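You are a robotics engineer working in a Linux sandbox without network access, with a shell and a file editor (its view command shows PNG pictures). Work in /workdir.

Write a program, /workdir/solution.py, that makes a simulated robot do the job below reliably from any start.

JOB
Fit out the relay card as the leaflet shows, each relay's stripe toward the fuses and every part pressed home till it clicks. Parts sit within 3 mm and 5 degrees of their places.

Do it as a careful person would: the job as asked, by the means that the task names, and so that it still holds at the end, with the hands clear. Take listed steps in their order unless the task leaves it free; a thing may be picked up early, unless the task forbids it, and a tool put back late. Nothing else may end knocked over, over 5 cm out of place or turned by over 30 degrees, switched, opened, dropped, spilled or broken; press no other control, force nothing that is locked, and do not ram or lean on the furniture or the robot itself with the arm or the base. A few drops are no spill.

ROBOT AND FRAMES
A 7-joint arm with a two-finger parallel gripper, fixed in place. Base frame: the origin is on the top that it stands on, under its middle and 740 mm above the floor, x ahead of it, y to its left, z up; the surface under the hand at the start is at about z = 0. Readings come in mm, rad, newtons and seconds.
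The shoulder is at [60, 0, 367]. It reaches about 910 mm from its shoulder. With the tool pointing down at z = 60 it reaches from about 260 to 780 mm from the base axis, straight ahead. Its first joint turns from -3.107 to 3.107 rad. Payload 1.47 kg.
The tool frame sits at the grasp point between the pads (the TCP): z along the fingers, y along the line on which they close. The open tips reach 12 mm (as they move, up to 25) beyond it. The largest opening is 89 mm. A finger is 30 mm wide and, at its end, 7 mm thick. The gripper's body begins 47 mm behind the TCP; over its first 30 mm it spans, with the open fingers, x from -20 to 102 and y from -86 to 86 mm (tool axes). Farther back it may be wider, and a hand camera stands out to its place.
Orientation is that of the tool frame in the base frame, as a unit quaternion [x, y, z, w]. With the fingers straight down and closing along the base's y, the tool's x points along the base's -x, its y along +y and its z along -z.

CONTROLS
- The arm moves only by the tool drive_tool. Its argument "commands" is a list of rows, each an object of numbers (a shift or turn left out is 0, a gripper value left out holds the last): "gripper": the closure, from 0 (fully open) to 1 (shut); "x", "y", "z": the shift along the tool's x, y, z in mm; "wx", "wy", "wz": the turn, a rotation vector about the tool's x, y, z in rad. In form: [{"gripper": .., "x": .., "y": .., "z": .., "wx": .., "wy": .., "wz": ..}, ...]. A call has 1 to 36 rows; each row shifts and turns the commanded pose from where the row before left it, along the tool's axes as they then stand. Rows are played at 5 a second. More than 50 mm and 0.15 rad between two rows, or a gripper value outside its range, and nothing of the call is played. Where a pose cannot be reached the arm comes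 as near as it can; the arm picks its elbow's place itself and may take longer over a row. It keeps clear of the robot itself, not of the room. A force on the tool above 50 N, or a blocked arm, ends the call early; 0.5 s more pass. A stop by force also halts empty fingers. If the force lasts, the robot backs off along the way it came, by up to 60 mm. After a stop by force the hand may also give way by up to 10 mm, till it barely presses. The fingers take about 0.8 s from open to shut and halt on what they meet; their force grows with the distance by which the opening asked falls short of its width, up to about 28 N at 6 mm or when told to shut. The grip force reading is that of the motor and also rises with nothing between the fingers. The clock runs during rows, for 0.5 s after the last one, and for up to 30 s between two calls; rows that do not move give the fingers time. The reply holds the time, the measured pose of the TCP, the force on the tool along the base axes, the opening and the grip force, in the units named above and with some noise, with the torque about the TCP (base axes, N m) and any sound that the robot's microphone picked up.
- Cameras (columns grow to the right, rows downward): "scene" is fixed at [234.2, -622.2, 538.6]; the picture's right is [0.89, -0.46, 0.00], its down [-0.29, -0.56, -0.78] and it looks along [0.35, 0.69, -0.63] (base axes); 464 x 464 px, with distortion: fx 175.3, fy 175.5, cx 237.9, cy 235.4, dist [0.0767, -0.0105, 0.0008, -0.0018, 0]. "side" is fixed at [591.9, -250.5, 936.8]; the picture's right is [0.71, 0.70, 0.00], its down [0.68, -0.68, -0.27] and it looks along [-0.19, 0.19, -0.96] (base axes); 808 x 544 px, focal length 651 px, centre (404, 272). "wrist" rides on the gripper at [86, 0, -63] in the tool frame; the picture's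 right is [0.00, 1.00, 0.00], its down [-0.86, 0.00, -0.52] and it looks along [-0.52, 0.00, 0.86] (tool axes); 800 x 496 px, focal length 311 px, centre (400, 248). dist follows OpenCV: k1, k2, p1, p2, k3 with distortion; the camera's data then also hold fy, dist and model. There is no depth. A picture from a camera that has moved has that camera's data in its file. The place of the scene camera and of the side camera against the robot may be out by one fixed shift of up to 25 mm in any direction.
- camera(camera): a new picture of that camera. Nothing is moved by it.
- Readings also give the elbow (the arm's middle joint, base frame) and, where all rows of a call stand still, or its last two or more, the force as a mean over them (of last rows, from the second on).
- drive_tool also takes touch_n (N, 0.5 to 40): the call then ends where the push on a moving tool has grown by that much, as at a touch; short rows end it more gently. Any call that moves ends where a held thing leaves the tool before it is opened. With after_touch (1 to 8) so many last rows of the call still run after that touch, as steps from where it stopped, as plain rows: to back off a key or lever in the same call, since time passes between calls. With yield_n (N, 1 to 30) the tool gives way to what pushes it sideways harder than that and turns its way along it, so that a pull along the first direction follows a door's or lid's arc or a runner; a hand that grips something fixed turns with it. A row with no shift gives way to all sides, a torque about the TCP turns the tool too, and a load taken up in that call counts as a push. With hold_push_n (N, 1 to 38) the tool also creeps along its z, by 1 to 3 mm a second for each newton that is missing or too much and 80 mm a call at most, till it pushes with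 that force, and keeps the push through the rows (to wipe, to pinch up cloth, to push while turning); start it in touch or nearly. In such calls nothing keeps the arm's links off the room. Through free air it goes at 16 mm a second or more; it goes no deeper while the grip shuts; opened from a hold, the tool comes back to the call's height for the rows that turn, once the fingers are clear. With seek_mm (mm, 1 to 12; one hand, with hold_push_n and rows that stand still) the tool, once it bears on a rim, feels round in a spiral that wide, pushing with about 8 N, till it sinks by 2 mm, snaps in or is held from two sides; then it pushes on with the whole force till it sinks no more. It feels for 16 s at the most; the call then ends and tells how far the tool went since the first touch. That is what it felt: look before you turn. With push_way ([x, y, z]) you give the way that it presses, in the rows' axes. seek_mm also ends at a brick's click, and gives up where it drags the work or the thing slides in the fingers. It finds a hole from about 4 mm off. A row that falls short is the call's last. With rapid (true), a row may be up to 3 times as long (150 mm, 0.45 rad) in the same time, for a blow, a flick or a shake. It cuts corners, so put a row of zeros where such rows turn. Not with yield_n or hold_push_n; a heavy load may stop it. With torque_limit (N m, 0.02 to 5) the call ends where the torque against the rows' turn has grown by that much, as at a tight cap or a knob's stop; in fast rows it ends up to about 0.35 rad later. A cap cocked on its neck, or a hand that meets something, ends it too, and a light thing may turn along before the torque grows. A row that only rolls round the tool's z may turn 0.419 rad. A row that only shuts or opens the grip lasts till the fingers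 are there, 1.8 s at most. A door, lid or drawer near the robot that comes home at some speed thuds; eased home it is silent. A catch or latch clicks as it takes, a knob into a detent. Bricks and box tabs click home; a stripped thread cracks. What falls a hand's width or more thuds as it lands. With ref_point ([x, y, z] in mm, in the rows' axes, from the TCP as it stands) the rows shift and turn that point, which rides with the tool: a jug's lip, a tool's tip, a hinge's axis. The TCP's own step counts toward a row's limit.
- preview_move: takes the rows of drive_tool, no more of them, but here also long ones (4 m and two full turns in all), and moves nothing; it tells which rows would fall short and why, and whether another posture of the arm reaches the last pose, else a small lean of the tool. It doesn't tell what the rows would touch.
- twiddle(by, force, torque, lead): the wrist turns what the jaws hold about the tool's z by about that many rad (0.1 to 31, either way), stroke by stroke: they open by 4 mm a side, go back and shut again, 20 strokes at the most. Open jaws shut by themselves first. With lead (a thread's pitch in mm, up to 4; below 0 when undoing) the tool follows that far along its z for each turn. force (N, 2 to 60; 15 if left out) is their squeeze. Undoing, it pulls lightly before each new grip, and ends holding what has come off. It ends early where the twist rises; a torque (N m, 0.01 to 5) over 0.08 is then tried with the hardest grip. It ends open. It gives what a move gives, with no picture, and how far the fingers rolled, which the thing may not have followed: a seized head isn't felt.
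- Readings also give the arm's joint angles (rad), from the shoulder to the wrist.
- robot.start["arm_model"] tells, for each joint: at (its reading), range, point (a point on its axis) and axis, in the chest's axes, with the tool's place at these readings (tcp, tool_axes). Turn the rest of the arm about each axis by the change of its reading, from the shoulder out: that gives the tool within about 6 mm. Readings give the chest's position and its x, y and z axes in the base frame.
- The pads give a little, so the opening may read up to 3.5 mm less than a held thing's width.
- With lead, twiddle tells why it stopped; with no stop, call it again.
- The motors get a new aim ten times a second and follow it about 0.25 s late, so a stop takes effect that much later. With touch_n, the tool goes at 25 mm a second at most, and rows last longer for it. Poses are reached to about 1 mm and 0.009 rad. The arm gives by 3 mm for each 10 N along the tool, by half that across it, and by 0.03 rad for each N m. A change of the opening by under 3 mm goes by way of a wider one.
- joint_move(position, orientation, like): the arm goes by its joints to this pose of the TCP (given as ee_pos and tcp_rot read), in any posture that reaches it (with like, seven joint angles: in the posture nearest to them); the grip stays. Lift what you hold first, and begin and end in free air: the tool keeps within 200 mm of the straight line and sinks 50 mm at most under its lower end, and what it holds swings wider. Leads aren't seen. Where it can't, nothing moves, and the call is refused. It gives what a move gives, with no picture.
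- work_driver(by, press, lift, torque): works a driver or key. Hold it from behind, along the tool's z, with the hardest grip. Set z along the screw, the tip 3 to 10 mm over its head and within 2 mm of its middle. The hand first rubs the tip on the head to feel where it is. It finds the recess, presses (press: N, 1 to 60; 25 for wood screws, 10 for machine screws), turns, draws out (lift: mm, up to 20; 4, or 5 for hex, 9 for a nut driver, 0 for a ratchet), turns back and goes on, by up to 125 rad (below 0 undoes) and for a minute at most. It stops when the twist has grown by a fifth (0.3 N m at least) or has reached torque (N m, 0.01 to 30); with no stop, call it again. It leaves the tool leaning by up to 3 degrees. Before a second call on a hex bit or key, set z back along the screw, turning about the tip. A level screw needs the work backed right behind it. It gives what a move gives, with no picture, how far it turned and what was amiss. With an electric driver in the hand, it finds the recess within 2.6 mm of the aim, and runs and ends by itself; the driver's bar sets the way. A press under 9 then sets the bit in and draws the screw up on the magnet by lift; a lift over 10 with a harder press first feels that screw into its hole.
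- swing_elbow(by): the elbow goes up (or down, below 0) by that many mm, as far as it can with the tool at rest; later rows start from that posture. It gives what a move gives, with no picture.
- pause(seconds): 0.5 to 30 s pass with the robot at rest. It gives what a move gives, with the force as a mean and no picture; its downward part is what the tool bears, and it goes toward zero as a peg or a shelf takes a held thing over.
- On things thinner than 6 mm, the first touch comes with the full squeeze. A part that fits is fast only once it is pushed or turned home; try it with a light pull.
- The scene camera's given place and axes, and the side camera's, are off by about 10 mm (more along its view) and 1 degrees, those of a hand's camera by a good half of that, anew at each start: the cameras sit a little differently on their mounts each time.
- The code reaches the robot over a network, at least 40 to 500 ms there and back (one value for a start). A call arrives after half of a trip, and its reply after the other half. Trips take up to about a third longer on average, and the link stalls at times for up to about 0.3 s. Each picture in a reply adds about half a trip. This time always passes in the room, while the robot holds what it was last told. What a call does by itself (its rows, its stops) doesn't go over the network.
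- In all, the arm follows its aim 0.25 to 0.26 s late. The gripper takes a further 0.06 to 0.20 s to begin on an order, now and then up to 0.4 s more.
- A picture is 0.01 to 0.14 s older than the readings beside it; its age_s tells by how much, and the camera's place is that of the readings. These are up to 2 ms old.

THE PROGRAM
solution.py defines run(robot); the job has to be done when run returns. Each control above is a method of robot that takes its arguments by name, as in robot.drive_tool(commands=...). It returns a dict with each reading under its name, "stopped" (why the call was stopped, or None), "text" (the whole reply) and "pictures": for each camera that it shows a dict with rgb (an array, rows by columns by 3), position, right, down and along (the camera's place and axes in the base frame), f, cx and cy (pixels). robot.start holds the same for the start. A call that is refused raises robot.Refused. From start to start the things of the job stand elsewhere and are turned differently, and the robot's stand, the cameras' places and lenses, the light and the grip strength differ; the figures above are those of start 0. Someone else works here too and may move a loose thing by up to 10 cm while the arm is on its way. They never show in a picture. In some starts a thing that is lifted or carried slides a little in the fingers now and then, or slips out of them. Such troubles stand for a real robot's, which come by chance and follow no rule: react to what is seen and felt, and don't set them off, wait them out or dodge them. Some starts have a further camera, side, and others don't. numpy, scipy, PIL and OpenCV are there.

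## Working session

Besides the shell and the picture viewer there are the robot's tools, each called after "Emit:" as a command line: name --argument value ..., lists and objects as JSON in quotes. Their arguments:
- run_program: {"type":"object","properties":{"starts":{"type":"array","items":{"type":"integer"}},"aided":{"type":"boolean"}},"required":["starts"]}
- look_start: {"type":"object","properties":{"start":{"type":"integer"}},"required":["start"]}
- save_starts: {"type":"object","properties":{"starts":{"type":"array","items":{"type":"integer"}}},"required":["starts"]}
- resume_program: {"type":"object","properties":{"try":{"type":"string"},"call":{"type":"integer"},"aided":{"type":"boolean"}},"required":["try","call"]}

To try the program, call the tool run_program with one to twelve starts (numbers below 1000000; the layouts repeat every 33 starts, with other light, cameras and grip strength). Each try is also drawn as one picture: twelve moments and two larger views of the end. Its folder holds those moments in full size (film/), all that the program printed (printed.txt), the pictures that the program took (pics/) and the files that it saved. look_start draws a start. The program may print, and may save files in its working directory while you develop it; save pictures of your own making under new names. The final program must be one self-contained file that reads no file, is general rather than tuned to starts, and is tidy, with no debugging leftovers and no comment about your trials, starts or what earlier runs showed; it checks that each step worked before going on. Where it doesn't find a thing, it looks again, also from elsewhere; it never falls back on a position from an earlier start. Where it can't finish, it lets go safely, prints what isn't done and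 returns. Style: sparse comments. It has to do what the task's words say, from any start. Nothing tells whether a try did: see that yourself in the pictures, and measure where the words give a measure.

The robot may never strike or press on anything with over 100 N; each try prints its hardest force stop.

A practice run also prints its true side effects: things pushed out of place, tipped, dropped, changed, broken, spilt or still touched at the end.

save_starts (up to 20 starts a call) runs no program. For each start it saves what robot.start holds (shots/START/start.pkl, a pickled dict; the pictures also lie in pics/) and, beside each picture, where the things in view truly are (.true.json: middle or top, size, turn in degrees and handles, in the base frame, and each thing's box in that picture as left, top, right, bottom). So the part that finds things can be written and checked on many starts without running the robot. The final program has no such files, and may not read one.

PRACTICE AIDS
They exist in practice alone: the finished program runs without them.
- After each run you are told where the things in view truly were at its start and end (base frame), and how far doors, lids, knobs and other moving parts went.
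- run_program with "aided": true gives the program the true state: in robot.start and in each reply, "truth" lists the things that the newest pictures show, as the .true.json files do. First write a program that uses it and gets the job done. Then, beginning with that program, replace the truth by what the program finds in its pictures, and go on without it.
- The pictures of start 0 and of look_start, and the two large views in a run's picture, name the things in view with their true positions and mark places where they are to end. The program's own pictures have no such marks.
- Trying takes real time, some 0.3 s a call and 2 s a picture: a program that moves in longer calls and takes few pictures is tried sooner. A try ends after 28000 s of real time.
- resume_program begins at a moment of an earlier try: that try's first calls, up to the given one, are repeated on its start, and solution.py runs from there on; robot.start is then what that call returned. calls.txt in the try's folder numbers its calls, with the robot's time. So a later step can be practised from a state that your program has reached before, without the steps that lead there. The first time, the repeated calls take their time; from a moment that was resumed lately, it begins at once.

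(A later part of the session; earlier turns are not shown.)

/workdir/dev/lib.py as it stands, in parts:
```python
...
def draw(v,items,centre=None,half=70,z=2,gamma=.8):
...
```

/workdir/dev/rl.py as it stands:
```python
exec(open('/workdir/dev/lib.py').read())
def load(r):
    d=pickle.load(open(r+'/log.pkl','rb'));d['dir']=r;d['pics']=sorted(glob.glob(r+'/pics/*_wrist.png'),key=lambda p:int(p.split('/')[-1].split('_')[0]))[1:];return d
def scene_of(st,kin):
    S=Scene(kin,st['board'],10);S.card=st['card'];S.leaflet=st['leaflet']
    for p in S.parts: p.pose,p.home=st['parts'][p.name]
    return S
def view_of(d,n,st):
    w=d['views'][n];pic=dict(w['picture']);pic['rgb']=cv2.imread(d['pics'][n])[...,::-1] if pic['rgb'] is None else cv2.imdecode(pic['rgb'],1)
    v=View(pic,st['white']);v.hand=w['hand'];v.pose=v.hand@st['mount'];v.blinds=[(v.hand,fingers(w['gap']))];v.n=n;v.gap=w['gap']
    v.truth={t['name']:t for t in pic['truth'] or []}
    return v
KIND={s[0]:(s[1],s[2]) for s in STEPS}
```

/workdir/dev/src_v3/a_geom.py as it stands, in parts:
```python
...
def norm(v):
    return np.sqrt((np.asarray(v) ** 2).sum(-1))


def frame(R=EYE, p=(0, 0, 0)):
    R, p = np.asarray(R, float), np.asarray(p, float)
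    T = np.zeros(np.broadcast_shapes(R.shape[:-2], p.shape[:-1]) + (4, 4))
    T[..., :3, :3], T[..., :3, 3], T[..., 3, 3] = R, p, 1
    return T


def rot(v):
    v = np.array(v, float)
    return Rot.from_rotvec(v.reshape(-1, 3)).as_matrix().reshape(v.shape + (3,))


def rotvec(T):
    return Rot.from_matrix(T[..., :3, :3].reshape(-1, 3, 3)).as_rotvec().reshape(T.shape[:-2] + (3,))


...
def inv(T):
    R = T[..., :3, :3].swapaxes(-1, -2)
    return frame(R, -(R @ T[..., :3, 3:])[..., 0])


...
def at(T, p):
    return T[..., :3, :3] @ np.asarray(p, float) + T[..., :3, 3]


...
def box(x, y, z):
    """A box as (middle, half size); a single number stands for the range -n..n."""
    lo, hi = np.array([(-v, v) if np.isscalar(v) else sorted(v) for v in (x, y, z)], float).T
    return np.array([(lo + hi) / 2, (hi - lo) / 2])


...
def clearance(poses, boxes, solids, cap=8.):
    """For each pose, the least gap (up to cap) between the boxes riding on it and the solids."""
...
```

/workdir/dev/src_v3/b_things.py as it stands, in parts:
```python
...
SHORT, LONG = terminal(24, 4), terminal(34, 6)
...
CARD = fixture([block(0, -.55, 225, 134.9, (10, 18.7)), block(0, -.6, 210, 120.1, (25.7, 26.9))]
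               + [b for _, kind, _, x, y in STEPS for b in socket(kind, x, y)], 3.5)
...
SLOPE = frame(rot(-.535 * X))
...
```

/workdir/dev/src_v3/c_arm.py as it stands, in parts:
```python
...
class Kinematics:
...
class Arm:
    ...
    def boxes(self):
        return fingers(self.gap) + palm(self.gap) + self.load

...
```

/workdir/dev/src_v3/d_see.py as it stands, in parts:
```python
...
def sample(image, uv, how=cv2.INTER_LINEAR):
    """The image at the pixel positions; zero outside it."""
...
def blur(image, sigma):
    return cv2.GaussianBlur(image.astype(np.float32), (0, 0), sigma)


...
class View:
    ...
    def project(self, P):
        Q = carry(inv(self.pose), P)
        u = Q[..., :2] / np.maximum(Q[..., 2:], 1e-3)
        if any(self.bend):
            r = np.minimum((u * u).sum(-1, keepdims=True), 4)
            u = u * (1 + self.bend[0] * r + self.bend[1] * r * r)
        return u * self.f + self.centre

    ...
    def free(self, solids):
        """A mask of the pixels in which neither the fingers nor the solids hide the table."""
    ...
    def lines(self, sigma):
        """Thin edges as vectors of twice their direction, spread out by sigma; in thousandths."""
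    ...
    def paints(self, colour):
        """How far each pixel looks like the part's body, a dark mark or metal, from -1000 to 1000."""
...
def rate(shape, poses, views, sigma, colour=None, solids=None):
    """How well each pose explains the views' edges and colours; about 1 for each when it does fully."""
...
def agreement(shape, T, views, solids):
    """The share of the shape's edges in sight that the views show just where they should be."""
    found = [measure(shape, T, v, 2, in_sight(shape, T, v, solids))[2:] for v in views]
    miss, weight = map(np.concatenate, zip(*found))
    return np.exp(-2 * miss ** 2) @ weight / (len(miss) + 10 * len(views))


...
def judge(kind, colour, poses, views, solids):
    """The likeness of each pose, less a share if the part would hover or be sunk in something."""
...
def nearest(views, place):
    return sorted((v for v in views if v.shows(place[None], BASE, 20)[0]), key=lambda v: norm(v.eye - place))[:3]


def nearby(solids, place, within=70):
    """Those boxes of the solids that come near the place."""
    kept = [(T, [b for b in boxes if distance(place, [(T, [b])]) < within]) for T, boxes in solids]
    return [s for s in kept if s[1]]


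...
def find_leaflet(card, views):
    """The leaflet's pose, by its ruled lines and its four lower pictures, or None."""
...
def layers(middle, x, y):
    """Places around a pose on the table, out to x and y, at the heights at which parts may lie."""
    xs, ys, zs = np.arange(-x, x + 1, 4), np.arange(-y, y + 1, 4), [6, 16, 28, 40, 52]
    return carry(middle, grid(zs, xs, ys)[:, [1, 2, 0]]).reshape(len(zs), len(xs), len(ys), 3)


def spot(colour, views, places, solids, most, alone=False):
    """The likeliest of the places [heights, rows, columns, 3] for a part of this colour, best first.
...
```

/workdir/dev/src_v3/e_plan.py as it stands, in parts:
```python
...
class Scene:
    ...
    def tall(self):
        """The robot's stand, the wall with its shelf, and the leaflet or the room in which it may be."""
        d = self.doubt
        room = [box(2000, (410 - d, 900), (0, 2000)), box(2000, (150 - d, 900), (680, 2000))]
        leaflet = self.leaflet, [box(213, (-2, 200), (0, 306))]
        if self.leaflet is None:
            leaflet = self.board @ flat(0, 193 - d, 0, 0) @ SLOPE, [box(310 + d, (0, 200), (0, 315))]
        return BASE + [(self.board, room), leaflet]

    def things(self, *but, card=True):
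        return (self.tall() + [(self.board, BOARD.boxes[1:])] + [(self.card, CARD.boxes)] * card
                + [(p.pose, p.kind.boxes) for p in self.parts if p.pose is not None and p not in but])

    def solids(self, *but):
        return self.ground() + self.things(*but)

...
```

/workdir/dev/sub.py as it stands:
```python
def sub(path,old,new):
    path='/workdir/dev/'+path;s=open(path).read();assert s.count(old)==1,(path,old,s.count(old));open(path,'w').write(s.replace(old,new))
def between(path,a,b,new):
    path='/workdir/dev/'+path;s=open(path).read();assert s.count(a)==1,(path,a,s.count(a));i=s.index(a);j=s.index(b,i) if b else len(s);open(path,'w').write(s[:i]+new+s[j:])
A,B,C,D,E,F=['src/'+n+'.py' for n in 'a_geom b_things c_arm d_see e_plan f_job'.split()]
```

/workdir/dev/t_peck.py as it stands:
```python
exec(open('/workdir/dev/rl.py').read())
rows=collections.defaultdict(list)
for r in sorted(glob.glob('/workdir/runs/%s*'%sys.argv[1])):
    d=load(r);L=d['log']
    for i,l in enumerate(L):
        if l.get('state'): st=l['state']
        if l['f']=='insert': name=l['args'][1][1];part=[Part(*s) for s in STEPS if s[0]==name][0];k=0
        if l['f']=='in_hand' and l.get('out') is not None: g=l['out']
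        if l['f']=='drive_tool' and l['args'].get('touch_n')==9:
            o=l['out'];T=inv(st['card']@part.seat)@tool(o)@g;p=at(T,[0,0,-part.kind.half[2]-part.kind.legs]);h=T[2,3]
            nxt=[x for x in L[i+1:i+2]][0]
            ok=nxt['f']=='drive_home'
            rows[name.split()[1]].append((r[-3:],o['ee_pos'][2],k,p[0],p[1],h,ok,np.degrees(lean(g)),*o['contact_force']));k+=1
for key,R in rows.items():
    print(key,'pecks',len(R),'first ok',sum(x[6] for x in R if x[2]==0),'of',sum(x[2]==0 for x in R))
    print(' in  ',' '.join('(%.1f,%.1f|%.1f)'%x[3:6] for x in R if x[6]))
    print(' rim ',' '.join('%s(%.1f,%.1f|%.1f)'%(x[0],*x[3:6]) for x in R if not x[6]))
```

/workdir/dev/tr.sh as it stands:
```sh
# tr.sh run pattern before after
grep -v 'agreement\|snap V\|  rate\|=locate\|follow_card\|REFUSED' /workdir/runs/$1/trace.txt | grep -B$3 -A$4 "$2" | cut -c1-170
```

```bash
cd /workdir/dev; sed -i "s/grep -v '.*' \/workdir/grep -v 'agreement\\\\|snap V\\\\|likeness\\\\|=locate\\\\|follow_card\\\\|REFUSED\\\\|hunt' \/workdir/" tr.sh; cat tr.sh; for r in ../runs/018*; do echo $r $(grep -c ' snap$' $r/trace.txt) $(grep -c '^  press' $r/trace.txt) pecks $(grep -c 'drive n[0-9]* 9 ' $r/trace.txt) stages $(grep -c '^  set_down' $r/trace.txt) surveys $(grep -c 'survey $' $r/trace.txt) refused $(grep -c REFUSED $r/trace.txt); done; sh tr.sh 018_start140 "pick Trouble('the grip missed" 12 16; echo; sh tr.sh 018_start155 "pick Trouble('the grip missed" 12 16
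```

```text
# tr.sh run pattern before after
grep -v 'agreement\|snap V\|likeness\|=locate\|follow_card\|REFUSED\|hunt' /workdir/runs/$1/trace.txt | grep -B$3 -A$4 "$2" | cut -c1-170
../runs/018_start138 8 0 pecks 8 stages 4 surveys 2 refused 3
../runs/018_start140 8 0 pecks 10 stages 3 surveys 2 refused 2
../runs/018_start141 8 1 pecks 8 stages 2 surveys 1 refused 2
../runs/018_start143 8 0 pecks 8 stages 3 surveys 1 refused 2
../runs/018_start144 8 0 pecks 9 stages 3 surveys 2 refused 2
../runs/018_start146 8 0 pecks 8 stages 2 surveys 1 refused 0
../runs/018_start149 8 0 pecks 8 stages 3 surveys 1 refused 0
../runs/018_start153 8 0 pecks 10 stages 0 surveys 1 refused 4
../runs/018_start155 8 0 pecks 9 stages 3 surveys 1 refused 0
../runs/018_start162 8 0 pecks 12 stages 4 surveys 10 refused 4
   search  yellow [ 240.8 -649.6   13.1] [V46 V47 V48] .. -> [T[ 240.7 -650.2   13.2] r[-2.9 90.2  2.6] 1.14 0.57] 3s
  plan  yellow fuse True -> None 1s
  plan  yellow fuse False -> Plan c1.1 w29 g43 tilt90 at[ 0.   0.  21.9] way[-0.  0.  1.] 1s
  pick  yellow fuse Plan c1.1 w29 g43 tilt90 at[ 0.   0.  21.9] way[-0.  0.  1.]
   #246 drive n4  [ 240.9 -650.    86.2] F [-0.2  1.6 -0.4] g 43.3 0.0  
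   confirm  yellow fuse -> True 3s
   #248 drive n6 4 [ 242.5 -649.9   60.4] F [ 0.4 -0.7 -0.2] g 43.3 0.1  
   #249 drive n7 4 [ 239.4 -649.7   38.9] F [ 0.1 -0.7  0.6] g 43.3 0.1  
   #250 drive n3 4 [ 239.9 -650.4   35. ] F [ 0.3 -0.5 -0.4] g 43.3 0.0  
   #251 drive n5  [ 240.  -650.4   35. ] F [ 0.3 -0.1 -0.7] g 0.0 17.7  
   #252 drive n5  [ 239.9 -650.4   34.9] F [-0.5  0.1 -0.7] g 43.7 0.0  
   #253 drive n2  [ 241.2 -648.7   84.7] F [-1.2  0.1 -0.2] g 43.7 0.1  
   !! pick Trouble('the grip missed it')
  !! attempt Trouble('the grip missed it')
 attempt  yellow fuse
  locate  yellow fuse
   search  yellow [ 240.7 -650.2   13.2] [V50 V51 V52] .. -> [T[ 241.  -652.8   12.8] r[-58.9 -61.4  63.6] -0.88 0.00] 1s
    search  yellow [ 320.7 -662.2   16. ] [V51 V52 V50] .. 4 -> [T[ 320.9 -662.6   13.7] r[-1.5 89.6  1. ] 1.23 0.65] 1s
    search  yellow [ 292.7 -662.2   40. ] [V51 V52 V50] .. 4 -> [T[ 314.9 -657.9   25.4] r[  1.1 116.  101.9] 0.18 0.11] 2s
    search  yellow [ 312.7 -634.2   52. ] [V51 V52 V50] .. 4 -> [T[ 312.3 -637.2   51.2] r[71.5 68.8 69.5] -0.12 0.00] 2s
    search  yellow [ 344.7 -674.2    6. ] [V51 V52 V50] .. 4 -> [T[ 325.7 -665.    10. ] r[-3.9 87.7  0.3] 0.38 0.00] 1s
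    search  yellow [ 264.7 -662.2   52. ] [V51 V52 V50] .. 4 -> [T[ 264.9 -665.5   57.3] r[ 4.5 25.3 13.5] -0.22 0.00] 2s
   search  yellow [ 320.9 -662.6   13.7] [V53 V54 V55] .. -> [T[ 320.6 -662.6   13.3] r[-1.2 89.   1.6] 1.15 0.63] 6s
  plan  yellow fuse True -> None 2s
  plan  yellow fuse False -> Plan c1.5 w29 g43 tilt90 at[ 0.   0.  21.9] way[ 0. -0.  1.] 2s
  pick  yellow fuse Plan c1.5 w29 g43 tilt90 at[ 0.   0.  21.9] way[ 0. -0.  1.]
   #283 drive n4  [ 319.7 -662.8   85.9] F [-0.6 -0.2  0.1] g 43.0 0.0  
   confirm  yellow fuse -> True 2s
   #285 drive n6 4 [ 320.  -662.9   60.7] F [-0.4  0.3  0.2] g 43.0 0.1  

   search  green [458.1 435.5  12.9] [V55 V56 V57] .. -> [T[458.3 435.6  12.7] r[-81.9  60.1  83.7] 1.01 0.49] 3s
  plan  green fuse True -> None 0s
  plan  green fuse False -> Plan c1.3 w29 g43 tilt90 at[ 0.   0.  22.6] way[0. 0. 1.] 2s
  pick  green fuse Plan c1.3 w29 g43 tilt90 at[ 0.   0.  22.6] way[0. 0. 1.]
   #300 drive n4  [460.7 435.5  85. ] F [ 0.3 -0.5  0. ] g 43.2 0.1  
   confirm  green fuse -> True 3s
   #302 drive n6 4 [459.7 436.4  61.7] F [0.  0.7 0.5] g 43.2 0.0  
   #303 drive n7 4 [457.5 436.   39.3] F [ 0.7 -0.6  0.3] g 43.2 0.1  
   #304 drive n4 4 [458.3 435.6  35.3] F [ 0.2 -0.9  0.4] g 43.2 0.2  
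   #305 drive n5  [458.2 435.5  35.1] F [-0.2 -0.9  0.1] g 0.0 22.9  
   #306 drive n5  [458.2 435.5  35.1] F [ 0.   0.5 -0.2] g 43.4 0.0  
   #307 drive n2  [458.3 436.   85.5] F [-0.3 -0.1  0. ] g 43.4 0.1  
   !! pick Trouble('the grip missed it')
  !! attempt Trouble('the grip missed it')
 attempt  green fuse
  locate  green fuse
   search  green [458.3 435.6  12.7] [V59 V60 V61] .. -> [T[457.  433.2   9. ] r[116.6 117.  -16.7] -0.58 0.00] 3s
    search  green [378.3 423.6  16. ] [V61 V59 V60] .. 4 -> [T[381.3 424.8  12.5] r[-82.9  59.7  82.1] 1.06 0.59] 3s
    search  green [402.3 411.6  40. ] [V61 V59 V60] .. 4 -> [T[396.9 416.9  32.2] r[-44.8 -37.7 106.3] 0.09 0.06] 3s
    search  green [370.3 307.6   6. ] [V59 V61 V60] .. 4 -> [T[362.1 317.5  17.1] r[105.9  60.7 -97.2] -0.37 0.00] 2s
   search  green [381.3 424.8  12.5] [V62 V63 V64] .. -> [T[381.7 425.   13. ] r[-82.2  58.6  82.9] 0.99 0.49] 3s
  plan  green fuse True -> None 1s
  plan  green fuse False -> Plan c1.3 w29 g43 tilt90 at[ 0.   0.  21.9] way[-0. -0.  1.] 1s
  pick  green fuse Plan c1.3 w29 g43 tilt90 at[ 0.   0.  21.9] way[-0. -0.  1.]
   #336 drive n4  [380.5 424.7  84.6] F [ 0.3  0.9 -0.2] g 43.1 0.1  
   confirm  green fuse -> True 3s
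   #338 drive n6 4 [381.9 424.5  60.3] F [-1.1  0.1  0.4] g 43.1 0.1  
   #339 drive n7 4 [381.1 425.   39.4] F [-0.2  0.2 -0.3] g 43.1 0.0  
   #340 drive n4 4 [381.3 424.9  35. ] F [-0.4 -0.7 -0.1] g 43.1 0.0  
```

```bash
cd /workdir/dev; grep -n 'search  grey\|survey\|attempt  short\|locate Tr' ../runs/018_start162/trace.txt | cut -c1-150 | awk 'NR<70'; python3 t_peck.py 018 | cut -c1-900
```

```text
15: survey 
39:   search  grey [265.  313.7   5.7] [V7 V6 V9] .. 4 -> [T[270.  319.6   2.1] r[ -5.2 127.3   1.1] -0.15 0.00] 4s
41:   search  grey [245.  333.4  15.7] [V7 V6 V9] .. 4 -> [T[244.5 331.8  22.3] r[ 46.8 -14.8  99.9] 0.44 0.40] 2s
43:   search  grey [239.6 305.1  15.7] [V7 V6 V9] .. 4 -> [T[247.1 309.8  10.8] r[115.7 133.   21. ] 0.49 0.46] 3s
45:   search  grey [259.5 279.7  39.7] [V7 V6 V9] .. 4 -> [T[256.  274.8  45.4] r[-107.7 -137.4   -1.1] 0.18 0.17] 3s
54:    search  grey [150.8  97.5  16. ] [V12 V13] .. 4 -> [T[155.4  89.7  20.6] r[-100.9  -62.7  -90.6] 0.30 0.30] 1s
55:    search  grey [138.8 137.5  52. ] [V12 V13] .. 4 -> [T[154.9 131.9  68.1] r[ -69.6  -83.4 -103.5] 0.20 0.17] 1s
56:    search  grey [222.8 249.5   6. ] [V12 V14 V13] .. 4 -> [T[242.5 249.    0.9] r[ 33.9 111.1  -2.4] -0.46 0.00] 1s
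95:    search  grey [157.7  -9.4  40. ] [V19 V20] .. 4 -> [T[163.6  -5.4  47.4] r[ 99.  -21.3 -33.1] 0.07 0.06] 1s
96:    search  grey [157.7 106.6   6. ] [V19 V21 V20] .. 4 -> [T[152.1 116.1  22.5] r[-139.2  -48.7    8.9] 0.09 0.06] 1s
97:    search  grey [177.7  10.6  52. ] [V19 V20] .. 4 -> [T[174.6   3.1  50.8] r[94.3 18.9 -6.6] 0.03 0.03] 1s
123:    search  grey [585.8  58.1  16. ] [V23 V25] .. 4 -> [T[591.7  50.   18.8] r[-109.8  -43.7 -101. ] 0.42 0.39] 2s
124:    search  grey [565.8  90.1   6. ] [V23 V25] .. 4 -> [T[558.2  99.1  12.2] r[-131.   -20.3  -98.8] 0.44 0.40] 2s
125:    search  grey [557.8  58.1  40. ] [V23 V25] .. 4 -> [T[562.3  50.7  41.5] r[  6.7 -77.9  15.1] 0.17 0.17] 1s
164:    search  grey [268.4 315.1   6. ] [V30 V31 V32] .. 4 -> [T[261.3 314.2   4.6] r[ 52.5  75.5 -47. ] -0.26 0.00] 1s
165:    search  grey [248.4 339.1  16. ] [V32 V30 V31] .. 4 -> [T[247.8 334.    6.5] r[ 67.7  73.9 -63.2] 0.01 0.00] 1s
166:    search  grey [152.4 175.1  52. ] [V32 V30] .. 4 -> [T[154.7 165.   64.6] r[ 12.7 -86.8  41.2] 0.20 0.18] 1s
205:    search  grey [ 729.4 -223.2    6. ] [V37 V38 V39] .. 4 -> [T[ 727.  -226.8    4.2] r[-37.4 -96.2 101. ] -0.26 0.00] 1s
206:    search  grey [ 785.4 -179.2    6. ] [V38 V39 V37] .. 4 -> [T[ 785.5 -178.2   12.6] r[173.1  32.9  -8.7] 0.17 0.00] 1s
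245:    search  grey [ 782.8 -178.5    6. ] [V45 V44 V46] .. 4 -> [T[ 783.5 -180.8   -1.5] r[169.2  24.9  -5.2] -0.42 0.00] 2s
246:    search  grey [ 910.8 -290.5   52. ] [V45 V46] .. 4 -> [T[ 924.9 -290.    55.1] r[-45.8 -75.7 -44.4] 0.09 0.07] 1s
273:    search  grey [571.9 117.7  40. ] [V49 V50] .. 4 -> [T[574.3 120.2  45.3] r[78.  48.9 35.3] 0.38 0.36] 3s
274:    search  grey [367.9 285.7   6. ] [V50 V49 V48] .. 4 -> [T[372.4 283.5   4.5] r[ -98.2 -116.9  -17. ] -0.25 0.00] 2s
280:    search  grey [374.2 285.4   6. ] [V53 V51 V52] .. 4 -> [T[376.7 280.1   5.1] r[  38.5 -122.1   -9. ] -0.29 0.00] 2s
281:    search  grey [350.2 297.4   6. ] [V51 V53 V52] .. 4 -> [T[358.4 288.7   2.9] r[-162.1  -70.4    5.7] -0.14 0.00] 3s
309:    search  grey [166.2  95.    6. ] [V55 V56] .. 4 -> [T[161.2  96.6   9.9] r[ 96.7  43.8 -85.3] -0.18 0.00] 3s
310:    search  grey [182.2 119.   28. ] [V55 V56] .. 4 -> [T[176.9 101.1  29. ] r[ 90.7  53.6 -67.3] 0.11 0.08] 1s
311:    search  grey [178.2 147.   40. ] [V55 V56] .. 4 -> [T[181.4 129.2  39.9] r[ 88.   69.8 -68.2] 0.01 0.00] 1s
337: survey 
346:   search  grey [586.1  69.7   5.7] [V63 V60 V62] .. 4 -> [T[583.8  82.6   7.5] r[-18.2  84.6  20.1] 0.48 0.36] 1s
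347:   search  grey [ 371.3 -398.4   51.7] [V63] .. 4 -> [T[ 368.9 -409.5   55.7] r[-66.2 -95.9  55.8] 0.43 0.43] 0s
348:   search  grey [560.5  89.3   5.7] [V63 V60 V61] .. 4 -> [T[570.9  80.6  12.9] r[163.3  58.8  -2.2] 0.40 0.33] 2s
459: attempt  short terminal block
464:   search  grey [583.8  82.6   7.5] [V84 V85 V86] .. -> [T[584.1  82.    7. ] r[-19.1  86.8  19.6] 0.68 0.23] 1s
466:    search  grey [579.8  98.6   6. ] [V84 V85 V86] .. 4 -> [T[579.4  87.   11.6] r[ -84.1 -148.1   -0.9] 0.21 0.11] 1s
467:    search  grey [587.8  70.6  16. ] [V86 V85 V84] .. 4 -> [T[583.6  80.5   8.6] r[-14.7  89.2  38.1] 0.47 0.23] 1s
468:    search  grey [511.8 146.6  52. ] [V85 V86] .. 4 -> [T[510.2 144.1  42.7] r[  57.7   79.2 -122.1] 0.20 0.19] 1s
469:    search  grey [435.8 234.6  16. ] [V85 V84 V86] .. 4 -> [T[442.7 235.4  21.5] r[ -89.2   33.8 -116.2] 0.11 0.11] 1s
470:    search  grey [483.8 174.6  40. ] [V85 V86] .. 4 -> [T[479.6 180.5  30.3] r[-104.4  -45.4   11.2] 0.17 0.16] 1s
471:   survey 
480:     search  grey [560.5  95.    5.7] [V87 V89 V90] .. 4 -> [T[549.6 102.   17.8] r[139.5  54.7 -15.1] 0.31 0.30] 1s
481:     search  grey [142.   81.    5.7] [V88 V87 V90] .. 4 -> [T[153.9  66.9   8.2] r[-160.8  -46.9  -35.2] 0.15 0.00] 1s
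482:     search  grey [268.8 596.6  51.7] [V90] .. 4 -> [T[275.9 608.9  43.4] r[  73.2   44.2 -106.7] 0.26 0.20] 0s
483:     search  grey [577.4 100.7  15.7] [V87 V89 V90] .. 4 -> [T[580.5 116.8  11.2] r[ 26.1 -64.   40.2] -0.98 0.00] 1s
484:     search  grey [116.4 106.3   5.7] [V87] .. 4 -> [T[115.7 112.   10.6] r[-159.3  -11.9   38.5] 0.08 0.03] 0s
485:     search  grey [597.4  75.4   5.7] [V87 V91 V90] .. 4 -> [T[611.4  81.5   7. ] r[-10.4   5.3  44.1] -0.59 0.00] 1s
486:     search  grey [414.6 -98.3  27.7] [V90 V89 V91] .. 4 -> [T[ 411.1 -102.    24.2] r[ -38.1   -6.9 -130.5] -0.12 0.00] 1s
493:    search  grey [212.8  57.2  16. ] [V94 V93] .. 4 -> [T[212.6  55.1  27.3] r[-94.1 -31.6  30.4] 0.23 0.17] 1s
494:    search  grey [392.8 177.2  52. ] [V93 V94] .. 4 -> [T[404.2 167.9  54.9] r[   3.6 -126.3   72.9] 0.03 0.00] 0s
495:    search  grey [212.8 101.2  52. ] [V94 V93] .. 4 -> [T[198.5  96.4  55.9] r[ -83.6 -148.   -21.7] 0.01 0.00] 0s
496:    search  grey [312.8 -10.8  16. ] [V94 V95 V93] .. 4 -> [T[316.8 -11.9  16.4] r[ 52.4 -75.6  15.8] -0.41 0.00] 1s
497:    search  grey [396.8  77.2  16. ] [V95 V93 V94] .. 4 -> [T[394.8  71.3  15.1] r[-43.5  18.3 129.7] -0.37 0.00] 1s
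498:    search  grey [420.8 -98.8  28. ] [V94 V93 V95] .. 4 -> [T[430.6 -90.2  24.9] r[ 70.5 154.2 -49.1] -0.33 0.00] 1s
499:    search  grey [436.8 -74.8  40. ] [V94 V93 V95] .. 4 -> [T[432.1 -83.6  37.7] r[ 52.7 142.5  31.4] -0.42 0.00] 1s
500:   survey 
509:     search  grey [ 511.1 -598.3   39.7] [V99 V96] .. 4 -> [T[ 510.2 -615.4   45.1] r[ 54.8 160.5  -1.5] 0.23 0.20] 1s
510:     search  grey [ 548.1 -629.2   39.7] [V99 V96] .. 4 -> [T[ 557.8 -631.8   36.5] r[ 83.  -74.5  70.5] 0.33 0.28] 1s
511:     search  grey [ 499.6 -558.8   51.7] [V96] .. 4 -> [T[ 497.7 -551.9   57.5] r[-110.1 -129.8    5.7] 0.33 0.31] 0s
512:     search  grey [ 519.4 -567.2   51.7] [V99 V96] .. 4 -> [T[ 517.3 -576.8   54.1] r[  4.9  19.9 162.9] 0.21 0.16] 1s
513:     search  grey [583.3  66.8   5.7] [V99 V98 V100] .. 4 -> [T[584.3  81.9   6.5] r[-8.7 88.9 29.9] 0.44 0.30] 1s
514:     search  grey [ 565.2 -651.7   27.7] [V99 V96] .. 4 -> [T[ 558.5 -670.7   21. ] r[-69.5 -82.6 -58.7] 0.30 0.29] 1s
521:    search  grey [562.7  88.2   6. ] [V102 V103] .. 4 -> [T[554.7  97.8  14. ] r[ 41.6 -88.8  33.9] 0.35 0.33] 1s
522:    search  grey [562.7  56.2  28. ] [V102 V103] .. 4 -> [T[567.7  64.7  31. ] r[21.2 14.3 61.5] 0.36 0.32] 1s
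523:    search  grey [414.7 -99.8  16. ] [V103 V102 V104] .. 4 -> [T[409.5 -92.3   7.3] r[ 63.4 157.3  27.2] -0.46 0.00] 1s
524:    search  grey [438.7 -79.8  28. ] [V103 V102 V104] .. 4 -> [T[430.4 -84.9  30.2] r[ 29.4  88.2 -41.4] -0.41 0.00] 1s
525:   survey 
534:     search  grey [591.7  75.4   5.7] [V108 V109 V105] .. 4 -> [T[588.2  85.2   7.2] r[167.8  55.7  -2. ] 0.16 0.00] 1s
535:     search  grey [577.4 100.7   5.7] [V108 V109 V105] .. 4 -> [T[576.2 107.1  11.8] r[-168.3  -27.7  -22.6] -0.39 0.00] 1s
536:     search  grey [ 568.1 -654.5   39.7] [V109 V107] .. 4 -> [T[ 576.2 -654.8   40.2] r[ 61.3  54.  -83.3] 0.14 0.14] 1s
relay pecks 35 first ok 25 of 30
 in   (-0.3,0.0|4.9) (-0.1,0.6|5.0) (-0.7,0.1|5.3) (-1.4,0.2|4.9) (0.2,0.3|4.6) (0.0,-0.4|5.4) (-0.9,-0.3|5.0) (-0.7,-0.0|5.0) (0.2,-0.2|5.5) (-0.2,-0.3|4.6) (0.2,-0.1|5.6) (-0.3,-0.1|6.0) (-0.6,0.8|5.9) (-1.3,0.1|3.8) (-0.6,1.1|5.3) (0.1,0.0|5.3) (1.1,0.3|4.4) (-0.1,1.5|6.1) (-0.0,0.1|6.1) (0.7,0.1|5.2) (0.3,0.3|5.2) (-0.3,0.3|5.0) (-0.1,0.5|5.6) (0.6,0.3|5.3) (0.1,0.6|4.9) (-0.3,0.1|4.9) (-0.1,-0.3|5.7) (-0.1,1.0|6.6) (-0.6,0.2|5.4) (-0.3,0.3|6.2)
 rim  140(0.4,-0.4|9.1) 140(-0.1,0.0|9.7) 144(0.6,0.2|8.8) 153(1.0,0.3|9.7) 153(0.4,-0.7|9.6)
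fuse pecks 30 first ok 30 of 30
 in   (-0.0,0.2|5.0) (0.5,0.6|5.8) (0.4,-0.2|5.1) (-0.3,0.2|5.1) (-1.1,0.0|5.1) (0.6,-0.3|5.4) (-0.2,-0.0|4.9) (-0.2,0.5|4.5) (0.7,-0.3|6.3) (-0.0,0.2|4.7) (0.4,0.6|4.7) (0.2,0.6|5.0) (-0.0,0.3|4.6) (0.4,0.4|4.4) (-0.0,0.2|4.7) (0.1,0.1|5.1) (-0.2,0.3|5.5) (0.1,0.2|5.2) (0.0,0.3|5.2) (0.3,0.4|4.9) (0.1,0.2|4.9) (0.2,0.3|4.5) (-0.1,0.3|4.9) (-0.2,-0.1|5.0) (-0.1,0.4|5.4) (0.7,0.4|5.7) (1.9,-0.2|6.4) (-0.5,-0.0|6.5) (-1.3,-0.0|5.9) (-1.2,0.1|4.9)
 rim  
terminal pecks 25 first ok 17 of 20
 in   (0.3,0.8|5.6) (-0.4,1.4|6.7) (0.2,0.2|4.8) (-0.0,0.2|5.4) (-0.1,0.5|5.6) (0.6,-0.3|5.2) (0.2,0.7|5.0) (0.1,0.7|4.7) (-0.7,0.8|5.1) (0.3,0.0|5.0) (0.4,1.9|4.5) (0.0,0.8|4.5) (0.5,0.5|4.5) (0.6,1.1|4.5) (-0.3,0.3|4.7) (0.3,0.4|6.2) (0.5,0.5|5.4) (-0.1,-0.5|5.2) (-1.0,0.9|6.0) (-1.4,0.8|5.5)
 rim  155(0.8,0.1|8.3) 162(1.1,0.6|7.9) 162(0.7,0.4|7.8) 162(1.2,-0.5|8.0) 162(0.5,-1.3|8.3)
```

```bash
cd /workdir/dev; cat > /tmp/t5.py <<'E'
exec(open('/workdir/dev/rl.py').read())
d=load('/workdir/runs/018_start162');st=d['end'];ims=[];c=np.array([584,82,7.5])
T=frame(rot(np.radians([-19.1,86.8,19.6])),[584.1,82,7])
for n in (84,85,86,87,89,90,8,9):
    v=view_of(d,n,st);a=draw(v,[],c,45,2,1)
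    o=np.round(v.project(c[None])[0]-45)
    def crop(im): return cv2.cvtColor(cv2.resize(cv2.warpAffine(np.clip(im,0,255).astype(np.uint8),np.float32([[1,0,-o[0]],[0,1,-o[1]]]),(90,90)),(180,180),interpolation=0),cv2.COLOR_GRAY2BGR)
    ims.append(np.vstack([a,draw(v,[(SHORT.shape,T)],c,45,2,1),crop(v.paints('grey')[...,0]/8+128),crop(v.paints('grey')[...,1]/8+128),crop(norm(v.lines(0).astype(float))/4)]))
    print(n,agreement(SHORT.shape,T,[v],[]),rate(SHORT.shape,T[None],[v],1.,None,[]),rate(SHORT.shape,T[None],[v],1.,'grey',[]))
cv2.imwrite('a.jpg',np.hstack(ims))
E
python3 /tmp/t5.py; grep -n 'search  grey.*\[ *58[0-9]\.. *8[0-9]' ../runs/018_start162/trace.txt | cut -c1-150
```

```text
84 0.6015767412671099 [0.44] [0.81]
85 0.5998410726997168 [0.59] [1.14]
86 0.5398119340277893 [0.44] [0.96]
87 0.45996558542865845 [0.33] [0.63]
89 0.40251953335979374 [0.31] [0.54]
90 0.5427616269162129 [0.35] [0.68]
8 0.39263177868884586 [0.39] [0.78]
9 0.4320760542066391 [0.23] [0.33]
346:   search  grey [586.1  69.7   5.7] [V63 V60 V62] .. 4 -> [T[583.8  82.6   7.5] r[-18.2  84.6  20.1] 0.48 0.36] 1s
464:   search  grey [583.8  82.6   7.5] [V84 V85 V86] .. -> [T[584.1  82.    7. ] r[-19.1  86.8  19.6] 0.68 0.23] 1s
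467:    search  grey [587.8  70.6  16. ] [V86 V85 V84] .. 4 -> [T[583.6  80.5   8.6] r[-14.7  89.2  38.1] 0.47 0.23] 1s
513:     search  grey [583.3  66.8   5.7] [V99 V98 V100] .. 4 -> [T[584.3  81.9   6.5] r[-8.7 88.9 29.9] 0.44 0.30] 1s
534:     search  grey [591.7  75.4   5.7] [V108 V109 V105] .. 4 -> [T[588.2  85.2   7.2] r[167.8  55.7  -2. ] 0.16 0.00] 1s
560:     search  grey [586.1  69.7   5.7] [V117 V116 V118] .. 4 -> [T[583.7  82.7   5.2] r[-19.5  87.1  19.1] 0.50 0.32] 1s
667:     search  grey [589.   66.8  15.7] [V154 V153 V152] .. 4 -> [T[584.9  80.2  15.2] r[-6.7 75.5 23.3] 0.51 0.39] 1s
672:   search  grey [584.9  80.2  15.2] [V156 V157 V158] .. -> [T[584.   81.6   7.2] r[-19.7  87.   19.3] 0.74 0.38] 1s
```

View /workdir/dev/a.jpg

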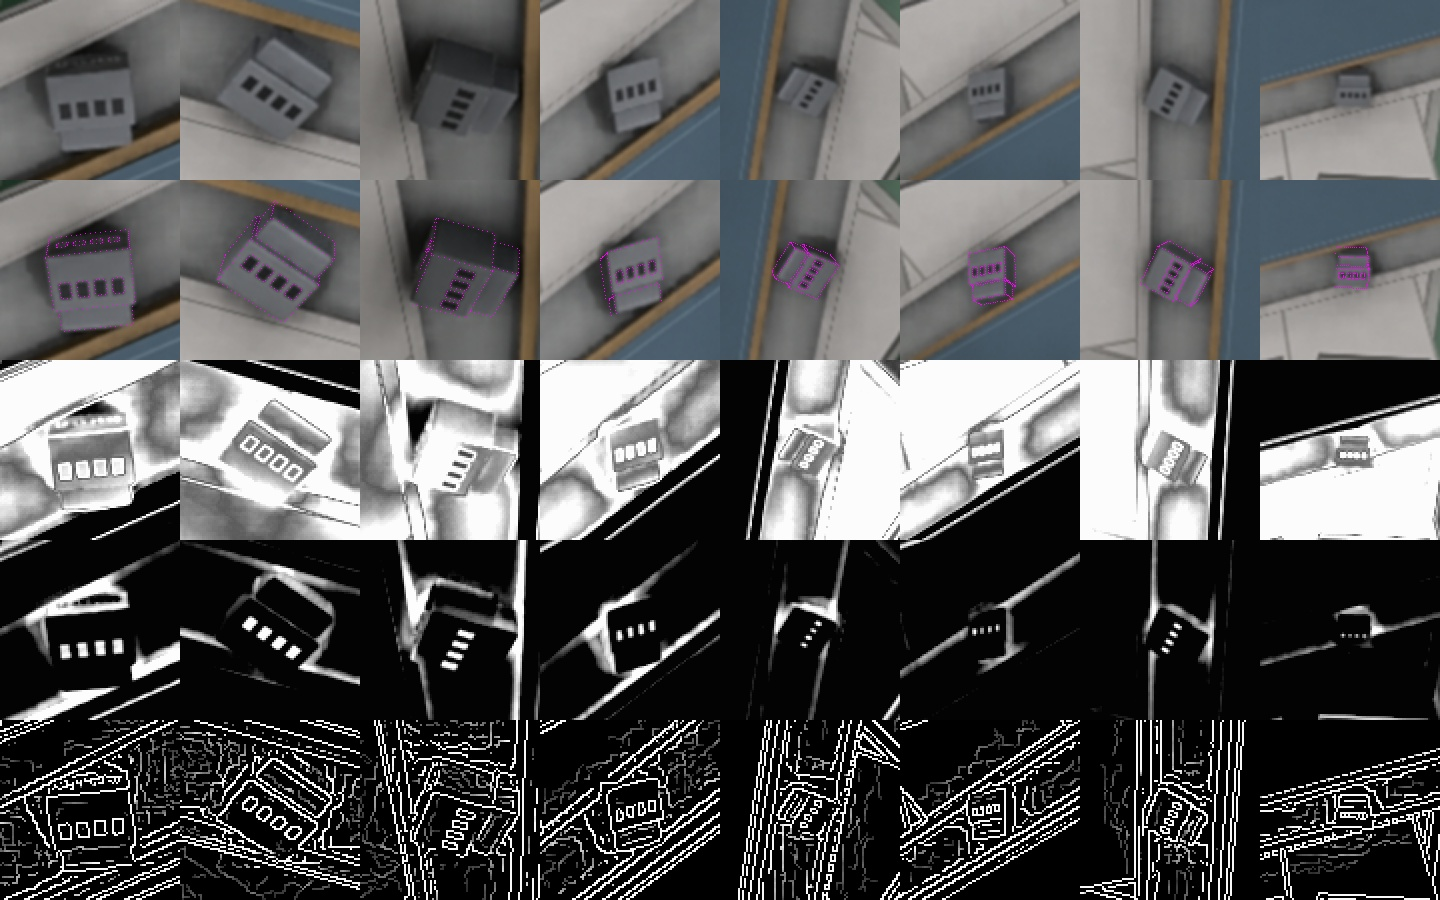

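```bash
cd /workdir/dev; cat > /tmp/t6.py <<'E'
exec(open('/workdir/dev/rl.py').read())
d=load('/workdir/runs/018_start162');kin=Kinematics(d['start']);c=np.array([584,82,7.5])
T=frame(rot(np.radians([-19.1,86.8,19.6])),[584.1,82,7])
for l in d['log']:
    if l['f']=='find_leaflet': print(at(inv(l['state']['board']),l['out'][:3,3]).round(1),np.degrees(rotvec(inv(SLOPE)@inv(l['state']['board'])@l['out'])).round(1),end='; ')
tr={}
for v in d['views']: tr.update({t['name']:t for t in v['picture']['truth']})
print(at(inv(d['end']['board']),tr['relay card leaflet']['centre']),at(inv(d['end']['board']),c))
for l in d['log']:
    if l['f']=='hunt' and l['args'][1][0][1] in (6,84,87,96):
        st=l['state'];S=scene_of(st,kin);p=S.parts[6];p.pose=None;allv=[view_of(d,a[1],st) for a in l['args'][1]];vs=nearest(allv,c);sol=nearby(S.solids(),c)
        print([v.n for v in vs],'gaps',[clearance(T[None],SHORT.boxes,[s])[0].round(1) for s in sol],'agree',agreement(SHORT.shape,T,vs,sol),'rate',rate(SHORT.shape,T[None],vs,1.,'grey',sol),judge(SHORT,'grey',T[None],vs,sol))
        places=layers(S.board,560,340)
        print([ (s.round(),round(norm(s-c))) for s in spot('grey',allv,places,S.things(card=False)+[(S.card,CARD.boxes[:2])],8)])
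E
python3 /tmp/t6.py
```

```text
[-17.1 204.3   0. ] [-0.  -0.2  0.3]; [-17.1 204.4  -0. ] [-0.  -0.3  0.4]; [-17.3 205.6  -0. ] [-0.  -0.2  0.4]; [-17.3 205.3   0. ] [-0.  -0.3  0.6]; [-16.6 205.6   0. ] [-0.  -0.3  0.5]; [-17.2 204.8  -0. ] [-0.  -0.2  0.4]; [-16.6 204.2  -0. ] [-0.  -0.2  0.4]; [-16.7 204.6   0. ] [-0.  -0.3  0.6]; [-17.1 204.4   0. ] [-0.  -0.1  0.2]; [-17.  204.8   0. ] [-0.  -0.2  0.3]; [-15.92 304.45 133.27] [ 25.82 195.29   7.77]
[8, 6, 9] gaps [np.float64(-0.5), np.float64(-5.1)] agree 0.33079555916511744 rate [0.55] [0.27]
[(array([265., 314.,   6.]), 394), (array([245., 333.,  16.]), 422), (array([240., 305.,  16.]), 410), (array([260., 280.,  40.]), 381), (array([586.,  70.,   6.]), 13), (array([577.,  95.,  16.]), 17), (array([139.,  84.,   6.]), 445), (array([136., 132.,   6.]), 451)]
[85, 86, 84] gaps [np.float64(-0.5), np.float64(-5.0)] agree 0.5870310958614487 rate [0.97] [0.68]
[(array([236., 427.,  40.]), 491), (array([173., 494.,  28.]), 582), (array([159., 463.,  28.]), 571), (array([219., 404.,  40.]), 488), (array([193., 474.,  28.]), 554), (array([279., 345.,  52.]), 405), (array([218., 540.,  28.]), 586), (array([293., 370.,  52.]), 412)]
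[87, 89, 90] gaps [np.float64(-0.5), np.float64(-4.0)] agree 0.4831080104383606 rate [0.62] [0.53]
[(array([561.,  95.,   6.]), 27), (array([142.,  81.,   6.]), 442), (array([269., 597.,  52.]), 605), (array([597.,  75.,   6.]), 15), (array([119., 109.,   6.]), 466), (array([ 464., -248.,    6.]), 351), (array([711., -26.,   6.]), 167), (array([586., 104.,   6.]), 22)]
[99, 98, 100] gaps [np.float64(-0.5), np.float64(-4.1)] agree 0.5118209807926576 rate [0.68] [0.56]
[(array([ 511., -598.,   40.]), 685), (array([ 548., -629.,   40.]), 713), (array([ 500., -559.,   52.]), 648), (array([583.,  67.,   6.]), 15), (array([ 525., -573.,   52.]), 659), (array([ 593., -629.,   52.]), 712), (array([ 565., -652.,   28.]), 734), (array([ 548., -595.,   52.]), 680)]
```

```bash
cd /workdir/dev; python3 - <<'E'
exec(open('/workdir/dev/sub.py').read())
sub(E,"[box(213, (-2, 200), (0, 306))]","[box(213, (0, 200), (7, 306))]")
E
cat > t_grey.py <<'E'
exec(open('/workdir/dev/rl.py').read())
def spot2(views,places,solids,most,var):
    votes,weights=0,.4
    for v in views:
        if not hasattr(v,'fr'):
            v.fr=v.free(solids);lines=v.lines(0)*v.fr[...,None]/1000
            v.corner=np.minimum((blur(norm(lines),4)-norm(blur(lines,4)))/.07,1)
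            v.body=np.maximum(v.paints('grey')[...,0],0)/np.float32(1000)
            hue,full,value=cv2.split(cv2.cvtColor(v.rgb,cv2.COLOR_RGB2HSV));v.pale=np.clip((.17-full*value/(value+8))*14,0,1)
            v.c2=np.minimum((blur(norm(lines),4)-norm(blur(lines,4)))/.14,1)
        like={0:np.minimum(v.body*2,1)*v.corner,1:v.pale*v.corner,2:v.pale*v.c2,3:(np.minimum(v.body*2,1)+v.pale)/2*v.c2}[var[0]]
        seen=np.array([blur(sample(np.dstack([like*v.fr,v.fr]).astype(np.float32),v.project(layer)),var[1]) for layer in places])
        votes,weights=votes+seen[...,0],weights+seen[...,1]
    votes,found=votes/(weights+var[2]),[]
    while len(found)<most and votes.max()>.05:
        found.append(places[np.unravel_index(votes.argmax(),votes.shape)]);votes[norm((places-found[-1])[...,:2])<26]=0
    return found
VARS=[(0,1.6,0),(0,2.4,0),(1,1.6,0),(1,2.4,0),(2,1.6,0),(2,2.4,0),(3,1.6,0),(3,2.4,0),(2,2.4,1),(3,2.4,1)]
out=[]
for r in sorted(glob.glob('/workdir/runs/01[68]*'))[int(sys.argv[1])::2]:
    d=load(r);kin=Kinematics(d['start']);k=0
    for l in d['log']:
        if l['f']!='hunt' or len(l['args'][1])!=6: continue
        k+=1
        if k>2 and '162' not in r: continue
        st=l['state'];S=scene_of(st,kin);vs=[view_of(d,a[1],st) for a in l['args'][1]];tr={}
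        if S.leaflet is None or '016' in r: S.leaflet=find_leaflet(S.board,vs)
        for v in vs: tr.update(v.truth)
        ps=[p for p in (S.parts[2],S.parts[6]) if not p.home and p.name in tr]
        if not ps: continue
        for p in ps: p.pose=None
        places=layers(S.board,560,340);sol=S.things(card=False)+[(S.card,CARD.boxes[:2])]
        res=[spot2(vs,places,sol,8,var) for var in VARS]
        for p in ps:
            c=np.array(tr[p.name]['centre']);row=[]
            for f in res:
                dd=[norm(s-c) for s in f];i=next((i for i,x in enumerate(dd) if x<22),None);row.append((9,99) if i is None else (i,dd[i]))
            out.append((r[-3:],p.name[:5],c[2],row))
pickle.dump(out,open('/tmp/grey%s.pkl'%sys.argv[1],'wb'))
E
(python3 t_grey.py 0 & python3 t_grey.py 1; wait); python3 - <<'E'
import pickle,numpy as np
out=pickle.load(open('/tmp/grey0.pkl','rb'))+pickle.load(open('/tmp/grey1.pkl','rb'))
for r,n,z,row in out:
    if max(a for a,b in row)>2 or max(b for a,b in row)>14: print(r,n,z,' '.join('%d/%2.0f'%x for x in row))
A=np.array([o[3] for o in out]);print(len(A),(A[...,0]>3).sum(0),np.mean(np.minimum(A[...,1],22),0).round(1),(A[...,1]>12).sum(0))
E
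```

```text
100 white 18.0 1/21 0/18 1/12 0/10 2/12 1/10 2/12 1/10 1/10 1/10
100 white 18.0 0/21 1/17 0/11 0/10 0/13 0/12 1/13 1/13 0/13 0/13
100 short 22.0 1/ 6 6/ 6 1/ 6 9/99 2/ 6 4/ 6 2/ 6 2/ 6 2/ 6 1/ 6
103 short 22.0 1/ 6 3/ 6 4/ 6 9/99 0/ 6 3/ 6 0/ 6 1/ 6 0/ 6 0/ 6
103 short 22.0 1/ 6 1/ 6 3/ 6 5/ 6 1/ 7 1/ 6 1/ 7 1/ 6 1/ 6 1/ 7
106 white 27.0 2/17 2/ 9 2/ 5 2/ 8 1/16 1/13 2/16 1/21 1/21 1/21
106 short 22.0 1/ 6 5/ 6 6/ 6 9/99 3/ 6 5/ 6 1/ 6 3/ 6 5/ 6 3/ 6
106 white 27.0 9/99 1/13 9/99 2/18 9/99 1/17 9/99 1/14 1/15 1/14
106 short 22.0 4/ 6 9/99 9/99 9/99 4/ 7 9/99 3/ 7 7/ 6 9/99 6/ 6
118 short 22.0 3/ 6 7/ 6 3/ 6 6/ 8 0/ 6 1/ 6 1/ 6 1/ 6 1/ 6 1/ 6
118 short 22.0 1/ 6 5/ 8 1/ 6 3/ 8 0/ 6 1/ 6 1/ 6 1/ 6 1/ 6 3/ 6
rt2 white 18.0 2/22 1/12 9/99 1/12 9/99 1/12 5/22 1/12 1/12 1/12
rt2 short 22.0 0/19 7/14 1/18 7/20 0/15 0/16 0/15 5/16 5/11 4/11
rt2 white 18.0 1/19 1/19 5/17 3/15 3/17 2/15 2/17 1/17 4/15 4/17
rt2 short 22.0 3/19 3/14 9/99 9/99 9/99 9/99 5/17 2/11 9/99 2/11
138 white 27.0 0/14 0/14 1/14 0/14 0/14 0/13 0/14 0/13 0/13 0/13
138 short 22.0 1/ 6 4/ 6 9/99 9/99 3/ 6 5/ 6 1/ 6 3/ 6 3/ 6 1/ 6
138 short 22.0 0/ 6 6/ 6 9/99 9/99 2/ 6 5/ 6 2/ 6 4/ 6 1/ 6 1/ 6
141 white 18.0 0/21 0/19 0/21 0/10 1/21 0/10 0/12 0/10 0/10 0/10
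141 short 22.0 2/ 6 4/ 6 7/ 6 9/99 3/ 6 6/ 6 2/ 6 4/ 6 6/ 6 4/ 6
144 short 22.0 1/ 7 9/99 4/ 7 9/99 1/ 7 1/ 7 1/ 7 1/ 7 1/ 7 1/ 7
144 white 23.0 2/12 2/ 8 6/12 5/ 8 4/18 3/ 9 3/18 2/ 9 1/ 9 1/ 9
144 short 22.0 0/ 6 1/ 6 2/ 6 4/ 6 0/ 6 0/ 6 0/ 6 0/ 6 0/ 6 0/ 6
149 short 22.0 0/ 6 2/ 6 0/ 6 9/99 0/ 6 1/ 6 0/ 6 1/ 6 1/ 6 0/ 6
155 white 27.0 1/13 1/13 1/15 1/15 9/99 1/15 9/99 1/13 1/15 1/13
102 white 27.0 0/13 1/13 2/13 2/13 3/13 4/13 1/13 2/13 1/13 0/13
102 short 13.0 1/11 0/ 9 0/10 0/10 0/15 1/ 6 0/ 6 0/ 9 0/ 6 1/ 9
104 white 18.0 9/99 1/15 2/12 1/20 9/99 1/11 3/18 1/11 1/11 1/11
104 short 22.0 0/ 7 0/ 7 0/ 9 7/22 0/ 7 0/10 0/ 7 0/ 7 0/ 9 0/ 7
115 white 27.0 0/14 0/13 2/14 2/13 2/14 3/13 1/14 0/13 3/13 0/13
115 short 22.0 1/ 6 3/ 6 3/ 6 3/ 8 0/ 6 1/ 6 0/ 6 1/ 6 2/ 6 2/ 6
140 white 18.0 1/20 1/21 9/99 9/99 9/99 1/11 9/99 2/16 1/10 1/10
146 short 22.0 3/ 7 7/ 7 9/99 9/99 1/ 7 9/99 1/ 7 4/ 7 5/ 7 2/ 7
153 short 22.0 1/10 3/10 1/10 1/10 1/ 7 1/ 7 1/ 7 1/ 7 1/ 7 1/ 7
162 white 18.0 0/21 0/16 1/10 1/10 1/10 1/10 0/10 1/10 1/10 1/10
162 short 8.0 4/17 4/12 0/ 9 0/10 0/ 9 0/ 7 1/12 0/ 7 0/ 7 0/ 7
162 short 8.0 2/18 1/17 0/11 0/10 0/ 5 0/ 7 0/13 0/10 0/ 7 0/10
162 short 8.0 3/14 3/12 0/ 9 0/ 7 0/ 5 1/ 7 2/ 5 2/ 2 0/ 7 0/ 2
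162 short 8.0 0/18 0/16 0/ 7 0/ 5 0/ 2 0/ 2 0/ 9 0/ 8 0/ 2 0/ 8
162 short 8.0 0/17 3/17 0/ 2 0/ 9 0/ 2 0/ 2 0/ 9 0/ 8 0/ 2 0/ 8
162 short 8.0 0/20 0/18 0/ 9 0/ 7 0/ 9 0/ 7 0/12 0/ 5 0/ 7 0/ 7
162 short 8.0 0/20 0/15 0/ 9 0/ 9 0/ 4 0/ 7 0/ 9 0/ 9 0/ 9 0/ 9
162 short 8.0 1/18 1/16 0/ 9 0/ 7 0/ 8 0/ 5 0/ 7 0/ 7 0/ 7 0/ 7
65 [ 4 12 14 18  8  9  5  5  7  4] [12.5 11.4 11.3 12.4 10.6  9.8 10.7  9.5  9.7  9.3] [38 32 28 31 29 25 31 23 22 20]
```

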